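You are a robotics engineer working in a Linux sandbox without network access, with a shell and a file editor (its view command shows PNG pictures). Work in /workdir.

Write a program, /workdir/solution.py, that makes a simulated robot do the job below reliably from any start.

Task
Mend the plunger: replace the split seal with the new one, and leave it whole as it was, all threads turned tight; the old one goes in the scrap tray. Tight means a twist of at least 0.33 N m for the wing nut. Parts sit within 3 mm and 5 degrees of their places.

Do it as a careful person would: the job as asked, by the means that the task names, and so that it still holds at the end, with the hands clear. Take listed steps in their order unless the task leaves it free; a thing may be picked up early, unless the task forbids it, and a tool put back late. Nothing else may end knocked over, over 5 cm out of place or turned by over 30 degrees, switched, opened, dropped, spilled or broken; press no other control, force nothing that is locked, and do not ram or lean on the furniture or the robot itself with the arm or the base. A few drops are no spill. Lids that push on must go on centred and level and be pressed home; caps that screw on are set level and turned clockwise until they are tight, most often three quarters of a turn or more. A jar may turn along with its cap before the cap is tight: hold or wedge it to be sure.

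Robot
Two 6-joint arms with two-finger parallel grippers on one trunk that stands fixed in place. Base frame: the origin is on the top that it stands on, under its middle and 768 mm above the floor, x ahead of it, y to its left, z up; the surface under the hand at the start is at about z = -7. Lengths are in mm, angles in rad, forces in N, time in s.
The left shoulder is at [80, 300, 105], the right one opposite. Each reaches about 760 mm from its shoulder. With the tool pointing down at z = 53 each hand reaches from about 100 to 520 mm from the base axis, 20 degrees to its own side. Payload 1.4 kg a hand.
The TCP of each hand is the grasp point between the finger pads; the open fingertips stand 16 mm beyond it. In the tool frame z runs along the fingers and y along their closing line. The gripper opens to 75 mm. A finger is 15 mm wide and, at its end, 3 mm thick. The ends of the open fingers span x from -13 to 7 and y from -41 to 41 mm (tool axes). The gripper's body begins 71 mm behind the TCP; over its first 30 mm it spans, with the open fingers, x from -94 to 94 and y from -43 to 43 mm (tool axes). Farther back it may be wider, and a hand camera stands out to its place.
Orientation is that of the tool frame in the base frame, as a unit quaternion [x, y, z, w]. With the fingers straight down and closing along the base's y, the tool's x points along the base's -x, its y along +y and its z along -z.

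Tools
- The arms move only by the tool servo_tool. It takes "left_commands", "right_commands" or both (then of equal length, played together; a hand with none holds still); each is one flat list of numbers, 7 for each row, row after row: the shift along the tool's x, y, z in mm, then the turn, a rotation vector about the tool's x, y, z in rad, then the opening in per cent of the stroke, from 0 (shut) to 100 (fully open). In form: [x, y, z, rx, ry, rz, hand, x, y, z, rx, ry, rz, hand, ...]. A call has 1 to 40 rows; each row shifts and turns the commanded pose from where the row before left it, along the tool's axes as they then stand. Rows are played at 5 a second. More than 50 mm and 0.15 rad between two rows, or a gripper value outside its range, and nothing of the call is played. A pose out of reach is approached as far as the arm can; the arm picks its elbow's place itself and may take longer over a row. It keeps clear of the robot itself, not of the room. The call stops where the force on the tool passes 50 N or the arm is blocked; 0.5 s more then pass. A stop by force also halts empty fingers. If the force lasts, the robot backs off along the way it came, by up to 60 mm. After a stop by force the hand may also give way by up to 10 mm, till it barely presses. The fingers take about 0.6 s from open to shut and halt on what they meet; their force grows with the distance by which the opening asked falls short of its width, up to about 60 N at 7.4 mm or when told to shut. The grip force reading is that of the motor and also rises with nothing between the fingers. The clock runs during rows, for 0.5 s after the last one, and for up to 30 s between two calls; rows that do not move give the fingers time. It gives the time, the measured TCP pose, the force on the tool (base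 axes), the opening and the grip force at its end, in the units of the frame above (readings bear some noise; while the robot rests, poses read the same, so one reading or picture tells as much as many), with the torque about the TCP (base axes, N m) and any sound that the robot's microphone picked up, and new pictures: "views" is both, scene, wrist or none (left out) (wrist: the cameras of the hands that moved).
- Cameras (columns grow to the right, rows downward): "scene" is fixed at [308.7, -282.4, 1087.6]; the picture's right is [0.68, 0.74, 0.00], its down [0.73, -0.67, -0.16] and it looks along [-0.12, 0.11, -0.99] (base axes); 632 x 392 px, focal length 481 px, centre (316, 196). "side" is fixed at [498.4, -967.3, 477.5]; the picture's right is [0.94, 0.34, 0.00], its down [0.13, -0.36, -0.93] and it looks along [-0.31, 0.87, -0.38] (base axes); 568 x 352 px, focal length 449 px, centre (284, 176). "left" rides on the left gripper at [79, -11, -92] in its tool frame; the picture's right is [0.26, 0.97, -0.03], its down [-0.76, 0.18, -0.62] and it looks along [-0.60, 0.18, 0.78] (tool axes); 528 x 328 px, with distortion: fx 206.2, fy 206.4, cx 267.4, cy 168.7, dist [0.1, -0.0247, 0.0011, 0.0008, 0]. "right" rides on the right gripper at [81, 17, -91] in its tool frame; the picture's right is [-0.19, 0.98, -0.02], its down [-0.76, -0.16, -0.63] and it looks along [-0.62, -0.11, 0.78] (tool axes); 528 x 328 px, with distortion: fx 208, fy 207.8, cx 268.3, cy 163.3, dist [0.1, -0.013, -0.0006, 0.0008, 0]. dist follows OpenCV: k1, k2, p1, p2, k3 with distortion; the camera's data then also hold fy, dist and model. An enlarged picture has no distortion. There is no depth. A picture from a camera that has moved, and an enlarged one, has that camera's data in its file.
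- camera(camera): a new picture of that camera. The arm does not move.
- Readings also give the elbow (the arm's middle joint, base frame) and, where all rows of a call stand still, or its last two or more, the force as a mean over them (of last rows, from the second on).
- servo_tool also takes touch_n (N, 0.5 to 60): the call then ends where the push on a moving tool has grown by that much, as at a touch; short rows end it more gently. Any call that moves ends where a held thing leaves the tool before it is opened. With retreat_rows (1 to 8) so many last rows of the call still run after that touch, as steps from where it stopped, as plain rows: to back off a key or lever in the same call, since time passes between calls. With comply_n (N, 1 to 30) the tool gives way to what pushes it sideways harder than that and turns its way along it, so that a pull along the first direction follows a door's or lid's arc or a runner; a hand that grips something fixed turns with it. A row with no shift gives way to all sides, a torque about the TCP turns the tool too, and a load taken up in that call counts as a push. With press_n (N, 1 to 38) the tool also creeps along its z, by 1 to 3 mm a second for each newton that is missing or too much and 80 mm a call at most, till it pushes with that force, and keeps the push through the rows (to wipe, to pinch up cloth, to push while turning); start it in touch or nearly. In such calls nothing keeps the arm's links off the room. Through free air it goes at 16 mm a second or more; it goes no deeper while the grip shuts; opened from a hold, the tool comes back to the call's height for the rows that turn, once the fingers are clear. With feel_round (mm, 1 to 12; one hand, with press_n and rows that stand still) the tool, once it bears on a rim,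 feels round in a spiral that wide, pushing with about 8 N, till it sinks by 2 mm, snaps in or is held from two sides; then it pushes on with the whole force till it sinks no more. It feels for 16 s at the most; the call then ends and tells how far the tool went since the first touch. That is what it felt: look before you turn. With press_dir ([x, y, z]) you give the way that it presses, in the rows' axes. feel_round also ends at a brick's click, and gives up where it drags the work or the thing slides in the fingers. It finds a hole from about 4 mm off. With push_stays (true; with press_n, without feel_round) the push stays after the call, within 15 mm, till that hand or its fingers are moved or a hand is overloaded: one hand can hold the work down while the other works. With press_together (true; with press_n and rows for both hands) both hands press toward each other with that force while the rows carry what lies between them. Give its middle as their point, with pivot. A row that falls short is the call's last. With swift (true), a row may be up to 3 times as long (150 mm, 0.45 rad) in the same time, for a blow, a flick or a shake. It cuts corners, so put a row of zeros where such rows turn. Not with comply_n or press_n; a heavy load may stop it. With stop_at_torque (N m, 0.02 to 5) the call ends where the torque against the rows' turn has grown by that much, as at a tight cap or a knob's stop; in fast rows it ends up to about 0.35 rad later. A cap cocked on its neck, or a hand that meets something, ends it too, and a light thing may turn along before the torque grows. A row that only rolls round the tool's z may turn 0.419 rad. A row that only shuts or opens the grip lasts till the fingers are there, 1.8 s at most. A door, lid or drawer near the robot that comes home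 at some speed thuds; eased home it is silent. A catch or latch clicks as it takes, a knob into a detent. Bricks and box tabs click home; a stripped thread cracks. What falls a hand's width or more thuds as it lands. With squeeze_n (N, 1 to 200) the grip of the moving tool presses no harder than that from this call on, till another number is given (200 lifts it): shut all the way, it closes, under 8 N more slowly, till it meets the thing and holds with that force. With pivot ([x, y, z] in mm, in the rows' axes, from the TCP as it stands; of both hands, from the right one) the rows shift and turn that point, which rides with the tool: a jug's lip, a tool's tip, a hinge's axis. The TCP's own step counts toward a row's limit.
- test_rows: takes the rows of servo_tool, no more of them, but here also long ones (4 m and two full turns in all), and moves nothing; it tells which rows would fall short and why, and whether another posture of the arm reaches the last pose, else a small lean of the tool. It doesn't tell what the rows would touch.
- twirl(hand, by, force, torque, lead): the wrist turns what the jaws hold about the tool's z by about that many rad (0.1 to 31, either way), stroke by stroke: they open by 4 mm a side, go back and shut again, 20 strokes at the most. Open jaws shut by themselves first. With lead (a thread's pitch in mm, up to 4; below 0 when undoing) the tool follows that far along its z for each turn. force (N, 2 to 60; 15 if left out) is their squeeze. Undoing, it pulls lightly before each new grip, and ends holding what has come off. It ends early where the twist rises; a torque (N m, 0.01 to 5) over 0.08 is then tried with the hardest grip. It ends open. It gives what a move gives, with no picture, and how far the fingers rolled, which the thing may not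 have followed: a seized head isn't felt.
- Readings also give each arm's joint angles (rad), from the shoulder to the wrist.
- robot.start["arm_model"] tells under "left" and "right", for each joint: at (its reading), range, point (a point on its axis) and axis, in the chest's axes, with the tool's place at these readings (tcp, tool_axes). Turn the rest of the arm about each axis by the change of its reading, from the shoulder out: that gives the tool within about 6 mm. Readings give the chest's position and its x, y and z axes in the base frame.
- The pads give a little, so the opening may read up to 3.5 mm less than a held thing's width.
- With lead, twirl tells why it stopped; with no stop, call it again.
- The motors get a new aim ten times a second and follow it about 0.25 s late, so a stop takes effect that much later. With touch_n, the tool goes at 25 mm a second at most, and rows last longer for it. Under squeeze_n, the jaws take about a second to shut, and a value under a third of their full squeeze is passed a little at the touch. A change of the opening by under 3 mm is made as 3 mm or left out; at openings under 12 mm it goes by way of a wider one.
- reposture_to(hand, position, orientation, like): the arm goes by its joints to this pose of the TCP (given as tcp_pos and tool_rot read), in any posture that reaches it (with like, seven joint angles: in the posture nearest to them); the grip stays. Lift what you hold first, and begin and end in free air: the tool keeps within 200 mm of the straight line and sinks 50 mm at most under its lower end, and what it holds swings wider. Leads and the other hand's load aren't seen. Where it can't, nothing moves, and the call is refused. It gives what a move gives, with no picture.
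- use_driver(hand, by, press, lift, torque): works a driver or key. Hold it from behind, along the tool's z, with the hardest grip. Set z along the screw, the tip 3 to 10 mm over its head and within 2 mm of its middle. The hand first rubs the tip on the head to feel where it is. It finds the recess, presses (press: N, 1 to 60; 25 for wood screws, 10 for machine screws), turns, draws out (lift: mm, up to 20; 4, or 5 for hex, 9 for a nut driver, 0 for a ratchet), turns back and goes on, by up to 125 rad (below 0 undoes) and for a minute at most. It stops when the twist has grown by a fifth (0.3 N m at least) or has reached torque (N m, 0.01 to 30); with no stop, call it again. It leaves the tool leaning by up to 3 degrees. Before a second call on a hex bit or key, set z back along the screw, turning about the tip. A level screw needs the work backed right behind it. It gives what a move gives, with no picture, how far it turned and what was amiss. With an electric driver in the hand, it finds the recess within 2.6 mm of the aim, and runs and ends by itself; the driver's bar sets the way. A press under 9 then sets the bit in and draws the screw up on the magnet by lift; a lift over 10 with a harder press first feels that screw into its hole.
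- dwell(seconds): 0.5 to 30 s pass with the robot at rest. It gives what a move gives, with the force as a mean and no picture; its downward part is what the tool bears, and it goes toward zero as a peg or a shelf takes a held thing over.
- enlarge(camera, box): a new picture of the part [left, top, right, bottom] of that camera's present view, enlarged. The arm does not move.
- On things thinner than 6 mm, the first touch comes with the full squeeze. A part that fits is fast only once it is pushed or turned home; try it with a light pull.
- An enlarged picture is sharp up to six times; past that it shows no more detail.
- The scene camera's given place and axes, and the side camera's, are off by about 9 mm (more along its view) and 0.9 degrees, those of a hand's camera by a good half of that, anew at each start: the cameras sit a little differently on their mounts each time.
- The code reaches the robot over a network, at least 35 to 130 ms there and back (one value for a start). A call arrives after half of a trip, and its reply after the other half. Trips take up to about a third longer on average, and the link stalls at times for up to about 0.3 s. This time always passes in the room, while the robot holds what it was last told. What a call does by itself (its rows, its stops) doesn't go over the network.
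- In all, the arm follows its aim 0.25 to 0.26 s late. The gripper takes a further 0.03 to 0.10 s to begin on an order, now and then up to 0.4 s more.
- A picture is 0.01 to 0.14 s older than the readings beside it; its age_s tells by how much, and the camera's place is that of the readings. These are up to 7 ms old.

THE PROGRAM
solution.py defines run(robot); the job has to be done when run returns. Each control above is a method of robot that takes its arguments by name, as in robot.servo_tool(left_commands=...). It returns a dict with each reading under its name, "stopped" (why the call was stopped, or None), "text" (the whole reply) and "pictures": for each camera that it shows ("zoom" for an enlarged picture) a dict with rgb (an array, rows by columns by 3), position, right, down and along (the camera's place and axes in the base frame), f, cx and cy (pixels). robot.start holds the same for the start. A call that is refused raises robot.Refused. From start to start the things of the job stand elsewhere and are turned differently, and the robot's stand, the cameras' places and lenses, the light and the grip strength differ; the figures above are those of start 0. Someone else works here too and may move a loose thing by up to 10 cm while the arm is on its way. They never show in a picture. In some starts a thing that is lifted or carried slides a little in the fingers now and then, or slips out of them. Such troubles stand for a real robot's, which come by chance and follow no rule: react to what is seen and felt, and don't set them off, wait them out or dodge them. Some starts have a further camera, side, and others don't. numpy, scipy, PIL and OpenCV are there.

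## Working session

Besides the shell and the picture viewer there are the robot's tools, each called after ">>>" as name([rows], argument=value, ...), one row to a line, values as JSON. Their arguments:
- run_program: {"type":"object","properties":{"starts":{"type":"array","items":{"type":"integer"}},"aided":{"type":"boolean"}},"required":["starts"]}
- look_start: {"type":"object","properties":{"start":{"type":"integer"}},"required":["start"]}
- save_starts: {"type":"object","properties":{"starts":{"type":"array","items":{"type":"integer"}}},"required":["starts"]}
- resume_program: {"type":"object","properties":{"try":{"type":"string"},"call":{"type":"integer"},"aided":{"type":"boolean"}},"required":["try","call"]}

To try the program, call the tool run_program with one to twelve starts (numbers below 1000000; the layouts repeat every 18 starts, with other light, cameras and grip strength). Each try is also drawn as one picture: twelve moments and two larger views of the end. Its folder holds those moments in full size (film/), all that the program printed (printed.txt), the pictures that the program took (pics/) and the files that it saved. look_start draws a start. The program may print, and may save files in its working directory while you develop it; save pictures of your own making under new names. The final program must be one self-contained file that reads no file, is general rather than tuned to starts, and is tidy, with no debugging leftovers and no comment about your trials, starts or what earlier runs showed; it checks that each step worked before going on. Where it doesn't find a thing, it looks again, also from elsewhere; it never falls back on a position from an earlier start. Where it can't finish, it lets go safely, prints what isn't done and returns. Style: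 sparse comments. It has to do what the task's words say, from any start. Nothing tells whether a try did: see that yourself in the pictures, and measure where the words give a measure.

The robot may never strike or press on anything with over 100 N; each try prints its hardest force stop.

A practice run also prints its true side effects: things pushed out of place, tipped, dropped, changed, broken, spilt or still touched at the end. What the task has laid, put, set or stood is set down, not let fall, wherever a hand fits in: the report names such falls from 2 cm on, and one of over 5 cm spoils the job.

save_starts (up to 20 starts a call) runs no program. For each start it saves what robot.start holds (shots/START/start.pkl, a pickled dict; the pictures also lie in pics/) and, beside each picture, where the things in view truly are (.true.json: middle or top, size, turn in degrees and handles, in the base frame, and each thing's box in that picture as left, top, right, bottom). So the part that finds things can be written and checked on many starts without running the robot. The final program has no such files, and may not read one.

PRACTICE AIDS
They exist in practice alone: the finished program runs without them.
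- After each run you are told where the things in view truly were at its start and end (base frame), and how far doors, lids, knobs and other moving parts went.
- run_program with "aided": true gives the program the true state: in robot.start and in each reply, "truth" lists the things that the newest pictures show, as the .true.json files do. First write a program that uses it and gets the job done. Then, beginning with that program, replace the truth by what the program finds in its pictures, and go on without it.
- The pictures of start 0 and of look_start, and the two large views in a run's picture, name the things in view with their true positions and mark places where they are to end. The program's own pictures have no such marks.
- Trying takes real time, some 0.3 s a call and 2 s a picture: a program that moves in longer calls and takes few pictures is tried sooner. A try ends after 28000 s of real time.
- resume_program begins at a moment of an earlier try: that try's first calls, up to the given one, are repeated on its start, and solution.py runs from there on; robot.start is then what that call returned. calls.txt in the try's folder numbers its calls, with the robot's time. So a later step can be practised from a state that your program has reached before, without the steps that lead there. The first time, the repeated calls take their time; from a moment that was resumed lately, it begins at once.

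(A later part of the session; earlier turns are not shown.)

```bash
cd /workdir && wc -l src/*.py && cat tools/mk.sh && ls runs | tail -5
```

```text
    44 src/a0_debug.py
   119 src/a_math.py
   289 src/b_edges.py
    60 src/c_shapes.py
   205 src/d_arm.py
   107 src/e_bench.py
   332 src/f_scene.py
    99 src/g_moves.py
   209 src/h_eyes.py
   637 src/i_job.py
  2101 total
cd /workdir; cat src/a0_debug.py src/[a-z]_*.py "$@" > solution.py; python3 -m py_compile solution.py
027_start14
027_start16
027_start21
027_start3
027_start5
```

```bash
cd /workdir && cat src/i_job.py
```

```text
# ---------------------------------------------------------------- the job

ROLLS = np.arange(-105, 106, 15) * DEG
HALF_STROKE = 90 * DEG
SQUEEZE = 40.0
TIGHT = 0.6
TIPPED = 28 * DEG


class Job:
    def __init__(self, robot):
        self.robot, self.bench = robot, Bench(robot)
        self.planner, self.scene = Planner(self.bench), Scene(robot, self.bench)
        self.arm = self.camera = None
        self.wish = self.grip_width = 0.0

    # ------------------------------------------------------------ finding things

    def survey(self):
        """Find the plunger, the tray and the new seal from above, moving the arms out of the view as needed."""
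        bench, scene = self.bench, self.scene
        for attempt in range(7):
            if bench.tray is None:
                scene.find_tray()
            if bench.W is None:
                scene.find_plunger()
            if bench.W is not None and bench.new.place == LOST:
                scene.find_new_seal()
            if attempt and bench.tray is not None and bench.new.place != LOST:
                break
            middle = scene.middle if bench.W is None else bench.W[:3, 3]
            unseen = scene.whole.ground(bench.level)[::4, ::4][(scene.whole.hidden if attempt < 4 else scene.latest)[::4, ::4]]
            unseen = unseen[np.linalg.norm(unseen - middle, axis=1) < 260 + 40 * attempt]
            arms = sorted(bench.arms, key=lambda arm: arm.radius(middle))[::-1 if attempt % 3 == 2 else 1]
            if len(unseen) and any(self.planner.stand_aside(arm, unseen, scene.eye, 20) for arm in arms[:attempt + 1]):
                scene.refresh()
        if bench.W is None or bench.tray is None:
            raise Trouble("the plunger or the scrap tray is nowhere to be seen")

    def calibrate(self):
        bench, planner = self.bench, self.planner
        self.arm = arm = bench.arm = min(bench.arms, key=lambda arm: arm.radius(bench.W[:3, 3]))
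        self.camera, arm.opening = HandCamera(self.robot, bench), STROKE
        self.make_room(bench.W[:3, 3])
        inward = unit((arm.foot - bench.W[:3, 3]) * [1, 1, 0])
        for wish in (0, 75, -75, 0, 40, -40, 90, -90):
            before, known = bench.W, len(self.camera.looks)
            back = 0 if known else np.clip(arm.radius(bench.W[:3, 3]) - 170, 0, 40)
            tips = bench.W[:3, 3] + back * inward + (121 * bench.size[2] + 7 if known else HIGH) * Z
            options = [(arm.upright(tips, roll), 15 * abs(roll / DEG - wish)) for roll in ROLLS]
            planner.travel(arm, planner.choose(arm, options, skip=["plunger"]), ["plunger"] if known else [])
            if self.camera.study():
                self.scene.align(bench.W @ inv(before))
            if len(self.camera.looks) == 4:
                return
        raise Trouble("the hand camera cannot make the plunger out")

    def make_room(self, place):
        for arm in self.bench.arms:
            if arm is not self.arm:
                self.planner.stand_aside(arm, place[None], pose(place + 1000 * Z), 150)

    def uncover(self, places):
        for arm in sorted(self.bench.arms, key=lambda arm: arm is self.arm):
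            self.planner.stand_aside(arm, places, self.scene.eye, 30)

    def seek(self, part):
        """Look for a lost part on the post, from above, and with the hand's camera from round about."""
        arm, bench = self.arm, self.bench
        if part.place != LOST:
            return
        if not len(part.trail):
            part.lose(*bench.W[:3, 3] + rings((120, 0)))
        trail, arm.opening = part.trail + bench.level * Z, STROKE
        if np.linalg.norm(trail - bench.W[:3, 3], axis=1).min() < 45:
            part.put(POST, pose(STUD_TOP * bench.size * Z))
            self.over_post(self.wish)
            if self.camera.inspect(part)[1]:
                return
            part.place = LOST
        unseen = np.vstack(trail[:, None] + rings((30, 0), (80, 0), (150, 0), (230, 0), count=7))
        for _ in range(3):
            if len(unseen):
                self.uncover(unseen)
                view = self.scene.bench_view()
                if self.scene.search(view, part, 330):
                    return
                unseen = unseen[view.sample(view.hidden, unseen[None])[0] > 0]
        for k, aside in enumerate(rings((90, 0), count=6) @ rot(self.wish * Z)):
            place = trail[k * len(trail) // 6] + aside
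            options = [(arm.upright(place + height * Z, roll), height) for roll in ROLLS[::2] for height in (110, HIGH)]
            with contextlib.suppress(Trouble):
                self.planner.travel(arm, self.planner.choose(arm, options, worst=1500))
                if self.camera.search(self.camera.bench_view(), part, 260):
                    return
        raise Trouble(f"the {part.name} is nowhere to be seen")

    # ------------------------------------------------------------ taking things

    def grasp(self, part, T, roll):
        """The tool's pose for a part that stands at T."""
        return self.arm.upright(T[:3, 3] + part.grip * self.bench.size * Z, roll)

    def wing_roll(self, near):
        """The roll nearest to this one that puts the pads beside the nut's wings."""
        T = self.bench.pose(self.bench.nut)
        return near + wrap(heading(T) - self.arm.chain.bearing(T[:3, 3]) - near, np.pi)

    def spans(self, part):
        return -6 < self.arm.width - part.width * self.bench.size[0] < 2.5

    def close_on(self, part, squeeze=SQUEEZE, anyhow=False):
        self.arm.trail.clear()
        self.arm.jaws(0, squeeze_n=squeeze)
        self.grip_width = self.arm.width
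        if not (self.arm.width > 5 if anyhow else self.spans(part)):
            raise Trouble(f"the fingers missed the {part.name}")

    def let_go(self, part):
        """Open clear of the nut's wings, but not against the wall of the seal around the follower."""
        width = {self.bench.nut: 60, self.bench.follower: 37}.get(part, 72)
        self.arm.jaws(min(width * self.bench.size[0], STROKE))

    def rise(self, by, step=6.0):
        return self.arm.move(nudge(self.arm.goal, by * Z), step)

    def lag(self):
        return (self.arm.T - self.arm.goal)[2, 3]

    def still_holds(self, part):
        if self.arm.width < self.grip_width - 2.5:
            raise Trouble(f"the {part.name} has slipped")

    def confirm(self, part):
        self.still_holds(part)
        if not self.camera.check_grip(part):
            raise Trouble(f"the {part.name} is not in the fingers as it should be")

    def sits_right(self, part):
        """Whether the held part is upright in the hand, and taken where it should be."""
        limit = {self.bench.nut: 7, self.bench.old: 32}.get(part, 13) * DEG
        return self.spans(part) and slope(pose(R=DOWN) @ part.T) < limit

    def over_post(self, wish):
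        """Bring the empty hand to just above the plunger."""
        arm, bench = self.arm, self.bench
        tips = bench.W[:3, 3] + (bench.crown() + 8) * Z
        near = norm((apply(arm.T, TIP * Z) - tips)[:2]) < 12
        if near:
            self.rise(max(tips[2] - apply(arm.goal, TIP * Z)[2], 0))
        arm.opening = STROKE
        options = [(arm.upright(tips, roll), 3 * abs(roll - wish) / DEG) for roll in ROLLS]
        self.planner.travel(arm, self.planner.choose(arm, options, (-45, 0, 15), ["plunger"]), ["plunger"] * near)

    def visit(self, part, wish):
        """Look at a part on the post from just above. Returns the plunger's pose as seen from there."""
        self.over_post(wish)
        return self.look_at(part)

    def look_at(self, part):
        W, there = self.camera.inspect(part)
        if not there:
            part.lose(W[:3, 3])
            raise Trouble(f"the {part.name} is not on the plunger")
        return W

    def take(self, part):
        """Get a part into the hand, from wherever it is."""
        self.seek(part)
        if part.place == LYING:
            self.pick_up(part)
        elif part.place == POST and part is self.bench.nut:
            self.unscrew()
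        elif part.place == POST:
            self.grip_on_post(part, self.visit(part, self.wish))
            if part is self.bench.follower:
                self.rise(22, 0.3)  # slowly, as it sits tight in the seal
            self.lift_off(part)

    def take_upright(self, part):
        for _ in range(5):
            self.take(part)
            if self.sits_right(part):
                return
            self.park(part)
        raise Trouble(f"the {part.name} cannot be stood up")

    def grip_on_post(self, part, W):
        arm = self.arm
        arm.jaws(min(part.width * self.bench.size[0] + (16 if part.shape is SEAL else 9) + 30 * slope(part.T), STROKE))
        arm.settle(self.grasp(part, W @ part.T, arm.roll(arm.goal)))
        self.close_on(part)
        part.put(HELD, inv(arm.T) @ W @ part.T)

    def lift_off(self, part):
        bench = self.bench
        clear = bench.level + STUD_TOP * bench.size[2] + 4
        for _ in range(3):
            self.still_holds(part)
            self.rise(min(clear + 8 - bench.floor(part, bench.pose(part)), 45 + self.lag()), 3)
            self.confirm(part)
            if bench.floor(part, bench.pose(part)) > clear:
                return
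        self.rise(self.lag())
        part.put(POST, inv(bench.W) @ bench.pose(part))
        raise Trouble(f"the {part.name} does not come off")

    def grasps(self, part):
        """Tool poses that take a lying part, with costs. A hand that leans along a tipped part can stand it up."""
        arm, bench, T = self.arm, self.bench, part.T
        tipped = slope(T) > TIPPED
        turns = np.arange(0, 360, 12) * DEG + np.arctan2(-T[2, 0], T[2, 1])
        if part is bench.nut:
            turns = np.array([0, 180] if tipped and abs(T[2, 0]) < 0.6 else [90, 270]) * DEG
        point = apply(T, (part.widest * bench.size if tipped else part.grip * bench.size + TIP - PAD) * Z)
        floor, options = bench.floor(part, T), []
        lines = rot(turns[:, None] * Z) @ X @ T[:3, :3].T
        for line in unit(lines[np.abs(lines[:, 2]) < (0.8 if part is bench.nut else 0.15)] * [1, 1, 0]):
            for lean in np.arange(-48, 49, 4 if tipped else 12) * DEG:
                tool = pose(point, rot(lean * line) @ np.c_[np.cross(Z, line), line, -Z]) @ pose(-PAD)
                clearance = lowest(tool, arm.opening)[0] - floor
                tool = nudge(tool, -Z * (clearance if tipped and part is bench.nut else min(clearance - 1, 0)))
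                if lowest(arm.eased(tool), arm.opening)[1] > floor + 7:
                    options.append((tool, (15 * slope(pose(R=DOWN) @ inv(tool) @ T) + abs(arm.roll(tool) - self.wish)) / DEG))
        return options

    def lookout(self, part, T):
        """The tool pose T, raised till the fingertips are clear of a lying part."""
        return self.arm.eased(nudge(T, (self.bench.hull(part, part.T)[:, 2].max() + 20 - apply(T, TIP * Z)[2]) * Z))

    def pick_up(self, part):
        arm, bench = self.arm, self.bench
        self.make_room(part.T[:3, 3])
        for look in range(5):
            tipped = slope(part.T) > TIPPED
            arm.opening = min((np.ptp(part.hull[:, 0]) if tipped else part.width + 4) * bench.size[0] + 14, STROKE)
            options = [(T, cost + 3 * bool(look) * norm(gap(arm.T, T)[3:]) / DEG) for T, cost in self.grasps(part)]
            T = self.planner.choose(arm, options, (0, 30), [part.name])
            lookout = self.lookout(part, T)
            way = gap(arm.T, lookout)
            if look and norm(way[:3]) < 15 and norm(way[3:]) < 20 * DEG:
                break
            self.planner.travel(arm, lookout)
            self.camera.sight(part)
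        else:
            raise Trouble(f"the {part.name} does not lie still")
        arm.move(nudge(lookout, -12 * Z))
        arm.settle(T)
        self.close_on(part, anyhow=tipped)
        part.put(HELD, inv(arm.T) @ part.T)
        self.rise(25)
        self.confirm(part)

    # ------------------------------------------------------------ putting things down

    def holding_poses(self, part, place, lean=np.pi):
        """Tool poses that hold a part at a place, as upright as that much lean makes it, with a cost for the roll."""
        hanging = self.arm.upright(place) @ part.T
        turn = swing(hanging[:3, 2], Z)
        R = rot(unit(turn) * min(norm(turn), lean)) @ hanging[:3, :3]
        return [(self.bench.resting(part, place, rot(Z * roll) @ R) @ inv(part.T), abs(roll - self.wish) / DEG)
                for roll in ROLLS]

    def best_lean(self, part):
        """The most that the hand can lean over the bench without leaving the held part in the balance."""
        tilt = slope(pose(R=DOWN) @ part.T)
        balance = np.arctan2(part.hull[0, 0] * self.bench.size[0], part.height / 2 * self.bench.size[2])
        for lean in np.arange(60, -1, -3) * DEG:
            T, _ = self.holding_poses(part, self.arm.foot + 300 * X, lean)[0]
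            if lowest(T, self.arm.width + 12)[1] > 7 and not balance - 3 * DEG < tilt - lean < 85 * DEG:
                break
        return lean

    def lower(self, part, T):
        """Go down to about T, till what is held bears on something."""
        arm = self.arm
        self.still_holds(part)
        stop = arm.move(nudge(T, 7 * Z), 6)
        if not stop:
            arm.settle(nudge(T, 7 * Z), 2)
        for depth in (3, 7, 11, 15, 20, 26):
            before = arm.T[2, 3]
            stop = stop or arm.move(nudge(T, -depth * Z), 2.5)
            self.still_holds(part)
            if stop:
                raise Trouble(f"the hand was stopped ({stop})")
            if before - arm.T[2, 3] < 1 and self.lag() > 4:
                self.rise(self.lag() + 1)
                return
        raise Trouble("nothing is there to set it on")

    def release(self, part, T):
        """Set the held part down at about T and look at it. Returns the view."""
        arm, bench = self.arm, self.bench
        self.lower(part, arm.eased(T))
        T = bench.pose(part)
        place = np.r_[bench.middle(part, T)[:2], bench.floor(part, T)]
        part.put(LYING, T)
        arm.jaws(min(arm.width + 12, STROKE))
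        arm.move(self.lookout(part, arm.goal), 6)
        if slope(T) < 75 * DEG:
            part.T = bench.resting(part, place, levelled(T))
        return self.camera.sight(part)

    def park(self, part):
        """Set the held part down on a bare piece of the bench."""
        arm, bench, planner = self.arm, self.bench, self.planner
        lean = self.best_lean(part)
        # a part that stays tipped is easiest to stand up well out, with its top towards the arm
        nearest = 310 if slope(pose(R=DOWN) @ part.T) - lean > 60 * DEG else 190
        places = np.array([arm.foot + [r * np.cos(a), r * np.sin(a), bench.level]
                           for r in range(nearest, 421, 20) for a in np.arange(-100, 101, 4) * DEG])
        room = np.min([self.scene.room(places)] + [solid.distance(places + 8 * Z) for solid in bench.solids()], axis=0)
< truncated lines 316-320 >
...T, cost in self.holding_poses(part, places[k], lean)[1::3]]
        T = planner.choose(arm, options, (0, 30))
        say('park lean', lean / DEG, 'room', room[np.argsort(costs)[:36:3]])  # DEBUG
        planner.travel(arm, nudge(T, 25 * Z))
        self.release(part, T)

    def over_tray(self, part, height, skip):
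        arm, bench = self.arm, self.bench
        long_side = bench.tray[:3, np.argmax(bench.tray_size)]
        options = [(T, cost + 150 * (1 - abs(T[:3, 1] @ long_side)) + 5 * len(skip) * norm(gap(arm.T, arm.eased(T))[3:]) / DEG)
                   for T, cost in self.holding_poses(part, bench.tray[:3, 3] + 3 * Z, 8 * DEG)]
        T = self.planner.choose(arm, options, (0, 55), ["tray"])
        self.planner.travel(arm, nudge(T, height * Z), skip)
        return T

    def scrap(self, part):
        bench = self.bench
        for _ in range(4):
            place = bench.tray[:3, 3]
            self.make_room(place)
            self.over_tray(part, 70, [])
            if not self.camera.sight_tray():
                self.uncover(place + rings((40, 0), (110, 0), (170, 0)))
                self.scene.refresh()
                self.scene.find_tray()
            elif norm(bench.tray[:3, 3] - place) < 25:
                break
        else:
            raise Trouble("the scrap tray is not where it was")
        view = self.release(part, self.over_tray(part, 48, ["tray"]))
        around = np.r_[bench.middle(part, part.T)[:2], bench.floor(part, part.T)] + rings((35, 0), count=36) * bench.size
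        around = around[in_sight(around, view.eye, [bench.body(part, part.T), *view.screens])]
        say('in tray', len(around), np.percentile(view.sample(view.tones[..., 1], around[None]), [10, 50]))  # DEBUG
        if slope(part.T) > 15 * DEG or np.median(view.sample(view.tones[..., 1], around[None])) < 0.17:
            raise Trouble(f"the {part.name} does not lie in the tray")

    # ------------------------------------------------------------ the post and its thread

    def centre_over_stud(self, part, wish):
        """Hold a part level just above the stud. Returns the plunger's pose as seen from there."""
        arm, bench = self.arm, self.bench
        top = (STUD_TOP * bench.size + (3 if part is bench.nut else 7)) * Z
        options = [(T, (2 * abs(wrap(arm.roll(T) - wish)) + 40 * norm(gap(T, arm.eased(T))[3:])) / DEG)
                   for T, _ in self.holding_poses(part, apply(bench.W, top))]
        T = self.planner.choose(arm, options, (part.seat * bench.size[2] - top[2], 5), ["plunger"])
        self.planner.travel(arm, nudge(T, 7 * Z))
        for _ in range(4):
            self.still_holds(part)
            W, there = self.camera.inspect(part)
            if not (there and self.sits_right(part)):
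                raise Trouble(f"the {part.name} is not in the fingers as it should be")
            now = bench.pose(part)
            wanted = pose(apply(W, top), levelled(now)[:3, :3])
            miss = gap(now, wanted)
            arm.settle(wanted @ inv(part.T), 0.5)
            if norm(miss[:2]) < 2.5 and norm(miss[3:]) < 4 * DEG:
                self.still_holds(part)
                return W
        raise Trouble(f"the {part.name} cannot be centred")

    def wipe_seal_off(self, push):
        """Draw the follower up the stud while pushing it sideways, so that the seal under it is peeled off."""
        arm, bench, follower = self.arm, self.bench, self.bench.follower
        cone = apply(self.centre_over_stud(follower, self.wish), 85 * bench.size * Z)
        self.rise(cone[2] - bench.pose(follower)[2, 3], 3)
        self.still_holds(follower)
        centred, side = nudge(arm.goal, self.lag() * Z), push * unit(arm.goal[:3, 1] * [1, 1, 0])
        bench.old.put(POST, pose(85 * bench.size * Z))
        arm.move(nudge(about(cone, 8 * DEG * unit(np.cross(side, Z))) @ centred, side), 3)
        self.rise(18 * bench.size[2], 0.5)
        arm.move(nudge(centred, 18 * bench.size * Z), 3)
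        self.lift_off(follower)

    def push_home(self, part, W):
        """Push the held part down the post till it stops on its seat."""
        arm, bench = self.arm, self.bench
        seat = (W @ bench.seat(part))[2, 3]
        stop = self.rise(seat - bench.pose(part)[2, 3] - 3, 3)
        while not stop and self.lag() < 42:
            self.still_holds(part)
            before = arm.T[2, 3]
            stop = self.rise(-6, 3)
            above = bench.pose(part)[2, 3] - seat
            if above < -2 or (above < 1 and before - arm.T[2, 3] < 0.8):
                break
        say('pushed', bench.pose(part)[2, 3] - seat, self.lag(), arm.force)  # DEBUG
        part.put(POST, nudge(bench.seat(part), max(bench.pose(part)[2, 3] - seat, 0) * Z))
        self.rise(max(self.lag() - (10 if part is bench.new else 3), 0))
        self.let_go(part)

    def twist(self, roll, lift=0.0, rate=0.13, **options):
        """Roll the hand about the stud. With the nut in its grip it follows the thread, pulling by lift."""
        arm, bench, nut = self.arm, self.bench, self.bench.nut
        first, before = arm.roll(arm.goal), arm.roll(arm.T)
        lead = PITCH * bench.size[2] / (2 * np.pi) * (arm.opening == 0)
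        axis = bench.W @ pose(nut.T[2, 3] * Z)
        rolls = np.linspace(first, roll, int(abs(roll - first) / rate) + 2)[1:]
        stop = arm.follow([arm.eased(self.grasp(nut, nudge(axis, (lift + lead * (r - before)) * Z), r)) for r in rolls],
                          **options)
        if lead:
            turned = arm.roll(arm.T) - before
            nut.T = nudge(nut.T, [0, 0, lead * turned, 0, 0, turned])
            self.still_holds(nut)
        return stop

    def grip_nut(self, start, squeeze):
        """With the open hand about the nut, go back to near a stroke's start and take the nut by its hub."""
        arm, bench, nut = self.arm, self.bench, self.bench.nut
        near = start - np.sign(start) * 70 * DEG
        self.twist(self.wing_roll(near))
        W = self.look_at(nut)
        if abs(self.wing_roll(near) - arm.roll(arm.goal)) > 20 * DEG:
            self.twist(self.wing_roll(near))
            W = bench.W
        arm.settle(self.grasp(nut, W @ pose(nut.T[2, 3] * Z), self.wing_roll(near)), 1)
        self.close_on(nut, squeeze)

    def comes_off(self, pull):
        """Pull lightly on the gripped nut. True, with the nut raised, if no thread holds it."""
        arm, nut = self.arm, self.bench.nut
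        before, goal = arm.T[2, 3], nudge(arm.goal, self.lag() * Z)
        arm.move(nudge(goal, pull * Z), 5)
        say('pull', pull, arm.T[2, 3] - before)  # DEBUG
        if arm.T[2, 3] - before > 2 + pull / 12:
            nut.T = nudge(nut.T, (arm.T[2, 3] - before) * Z)
            return True
        arm.move(goal)
        return False

    def unscrew(self):
        arm, bench, nut = self.arm, self.bench, self.bench.nut
        self.visit(nut, self.wish)
        first = nut.T[2, 3]
        for stroke in range(28):
            self.grip_nut(-HALF_STROKE, 60 if stroke < 2 else SQUEEZE)
            idle = max((stroke - 2) * PITCH * bench.size[2] / 2 - (nut.T[2, 3] - first), 0)
            self.twist(HALF_STROKE, 1.5)
            if (nut.T[2, 3] > (STUD_TOP - 8) * bench.size[2] or idle > 1) and self.comes_off(min(8 + 6 * idle, 25)):
                nut.put(HELD, inv(arm.T) @ bench.pose(nut))
                self.lift_off(nut)
                return
            self.let_go(nut)
        raise Trouble("the wing nut does not come off")

    def start_thread(self):
        arm, bench, nut = self.arm, self.bench, self.bench.nut
        W = self.centre_over_stud(nut, 105 * DEG - abs(self.wish) / 2)
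        self.rise(-11, 2)
        arm.follow([arm.eased(nudge(arm.goal, aside)) for aside in rings((2, 0), (3.5, 0), (1.5, 0), (0, 0))[:37]])
        self.still_holds(nut)
        depth = apply(W, STUD_TOP * bench.size * Z)[2] - bench.pose(nut)[2, 3]
        say('nut entered', depth, self.lag())  # DEBUG
        if depth < 0.8:
            raise Trouble("the wing nut does not go onto the stud")
        goal, foot = nudge(arm.goal, (self.lag() - 4) * Z), bench.pose(nut)[:3, 3]
        turns = np.linspace(0, -HALF_STROKE - arm.roll(goal), 30)[1:]
        arm.follow([arm.eased(about(foot, a * Z) @ goal) for a in turns], stop_at_torque=0.3)
        nut.put(POST, inv(W) @ bench.pose(nut))
        self.rise(self.lag() - 1)
        self.let_go(nut)

    def run_down(self):
        """Screw the nut down stroke by stroke. True once it is tight."""
        arm, bench, nut = self.arm, self.bench, self.bench.nut
        running, heights = [0.0], []
        while len(heights) < 7 or heights[-1] < heights[-7] - 1.2:
            self.grip_nut(HALF_STROKE, 60)
            heights.append(gap(bench.seat(nut), nut.T)[2])
            stop = self.twist(-HALF_STROKE, -1.5, 0.13 if heights[-1] > 1.6 else 0.04, stop_at_torque=0.3)
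            tight = stop and self.tighten(np.median(running))
            if not stop:
                running.append(arm.torque[2])
            self.let_go(nut)
            if tight:
                return True
        return False

    def tighten(self, running):
        """Turn on in small steps. True once the nut bears the tightening torque beyond the running one."""
        arm, torques = self.arm, [0.0]
        while arm.roll(arm.goal) > -HALF_STROKE - 22 * DEG and np.mean(torques[-2:]) < TIGHT:
            self.twist(arm.roll(arm.goal) - (1.2 if torques[-1] > 0.25 else 2.5) * DEG, -1)
            torques.append(arm.torque[2] - running)
        self.twist(arm.roll(arm.T) - 0.5 * DEG)
        return np.mean(torques[-2:]) >= TIGHT

    # ------------------------------------------------------------ the steps

    def set_aside(self, part):
        self.take(part)
        pushes = [-40, 34, -27, 20]
        while part is self.bench.follower and self.camera.seal_clings():
            if not pushes:
                raise Trouble("the split seal does not come off the follower")
            self.wipe_seal_off(pushes.pop())
        self.park(part)

    def discard(self, part):
        self.take_upright(part)
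        self.scrap(part)

    def fit_on(self, part):
        for _ in range(4):
            self.seek(part)
            if part.place == POST:
                W = self.visit(part, self.arm.roll(self.arm.goal))
                short = gap(self.bench.seat(part), part.T)[2]
                if short < 3 and slope(part.T) < 5 * DEG:
                    return
                if short < 9 and slope(part.T) < 7 * DEG:
                    self.grip_on_post(part, W)
                    self.push_home(part, W)
                    continue
            self.take_upright(part)
            self.push_home(part, self.centre_over_stud(part, self.wish))
        raise Trouble(f"the {part.name} is not on its seat")

    def put_back(self, follower):
        seal = self.bench.new
        self.seek(seal)
        if seal.place != POST:
            if follower.place != LYING:
                self.set_aside(follower)
            self.fit_on(seal)
        self.fit_on(follower)
        self.look_at(seal)

    def screw_on(self, nut):
        bench = self.bench
        self.seek(nut)
        if nut.place == POST:
            self.visit(nut, self.wish)
        if nut.place != POST or nut.T[2, 3] > (STUD_TOP - 1.2) * bench.size[2] or slope(nut.T) > 7 * DEG:
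            self.take_upright(nut)
            self.start_thread()
        tight = self.run_down()
        self.visit(nut, self.wish)
        if gap(bench.seat(nut), nut.T)[2] > 2.5:
            self.unscrew()
            raise Trouble("the wing nut does not go down to its seat")
        if not tight:
            raise Trouble("the wing nut does not get tight")

    def withdraw(self):
        bench = self.bench
        self.planner.stand_aside(self.arm, bench.W[None, :3, 3], nudge(bench.W, 1000 * Z), 90)

    def recover(self):
        """After a step has gone wrong: find out what is still in the hand, and get the hand clear."""
        arm, bench = self.arm, self.bench
        if len(bench.at(HELD)) > 1:
            bench.old.put(POST, bench.seat(bench.old))
        arm.move(arm.T, 5)
        width = np.inf
        while bench.at(HELD) and arm.width < width - 0.3:
            width = arm.width
            arm.jaws(0)
        tips = apply(arm.T, TIP * Z)
        at_post = norm((tips - bench.W[:3, 3])[:2]) < 45
        top = bench.level + (STUD_TOP * bench.size[2] if at_post else 30)
        for part in bench.at(HELD):
            if arm.width < 1.5 or (arm.width < self.grip_width - 2.5 and tips[2] < top + 2):
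                part.lose(*arm.trail)
        self.grip_width = arm.width
        if not bench.at(HELD) and not arm.opening and arm.width > 1.5:
            arm.jaws(min(arm.width + 9, STROKE))
        self.rise(max(top + 32 - tips[2], 0), 4)
        for part in bench.at(HELD):
            if not self.camera.check_grip(part):
                self.park(part)

    def attempt(self, step, *parts):
        """Do a step, trying again with the hand turned otherwise. Returns the last trouble if no try works."""
        last = None
        for wish in (0, 0, 45, -45, 20, 90, -90, -20):
            self.wish = wish * DEG
            try:
                if last and self.arm:
                    self.recover()
                step(*parts)
                return None
            except (Trouble, self.robot.Refused, ValueError, IndexError, cv2.error) as trouble:
                if not isinstance(trouble, Trouble): import traceback; say("ERROR", traceback.format_exc())  # DEBUG
                say('TROUBLE', trouble)  # DEBUG
                last = trouble
        return last

    def give_up(self):
        """Set down what is in the hand, and withdraw."""
        self.recover()
        for part in self.bench.at(HELD):
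            self.park(part)
        self.withdraw()


def run(robot):
    robot = Spy(robot)  # DEBUG
    job = Job(robot)
    bench = job.bench
    steps = [("find the plunger and the scrap tray", job.survey),
             ("measure the plunger", job.calibrate),
             ("find the new seal", job.seek, bench.new),
             ("take the wing nut off", job.set_aside, bench.nut),
             ("take the follower off", job.set_aside, bench.follower),
             ("put the split seal in the scrap tray", job.discard, bench.old),
             ("fit the new seal", job.fit_on, bench.new),
             ("put the follower back", job.put_back, bench.follower),
             ("screw the wing nut tight", job.screw_on, bench.nut),
             ("withdraw the hand", job.withdraw)]
    for k, (name, *step) in enumerate(steps):
        say('STEP', name)  # DEBUG
        trouble = job.attempt(*step)
        if trouble:
            if job.arm:
                job.attempt(job.give_up)
            print(f"Gave up, because {trouble}. Not done: {', '.join(left[0] for left in steps[k:])}.")
            return
    print("The plunger is mended.")
```

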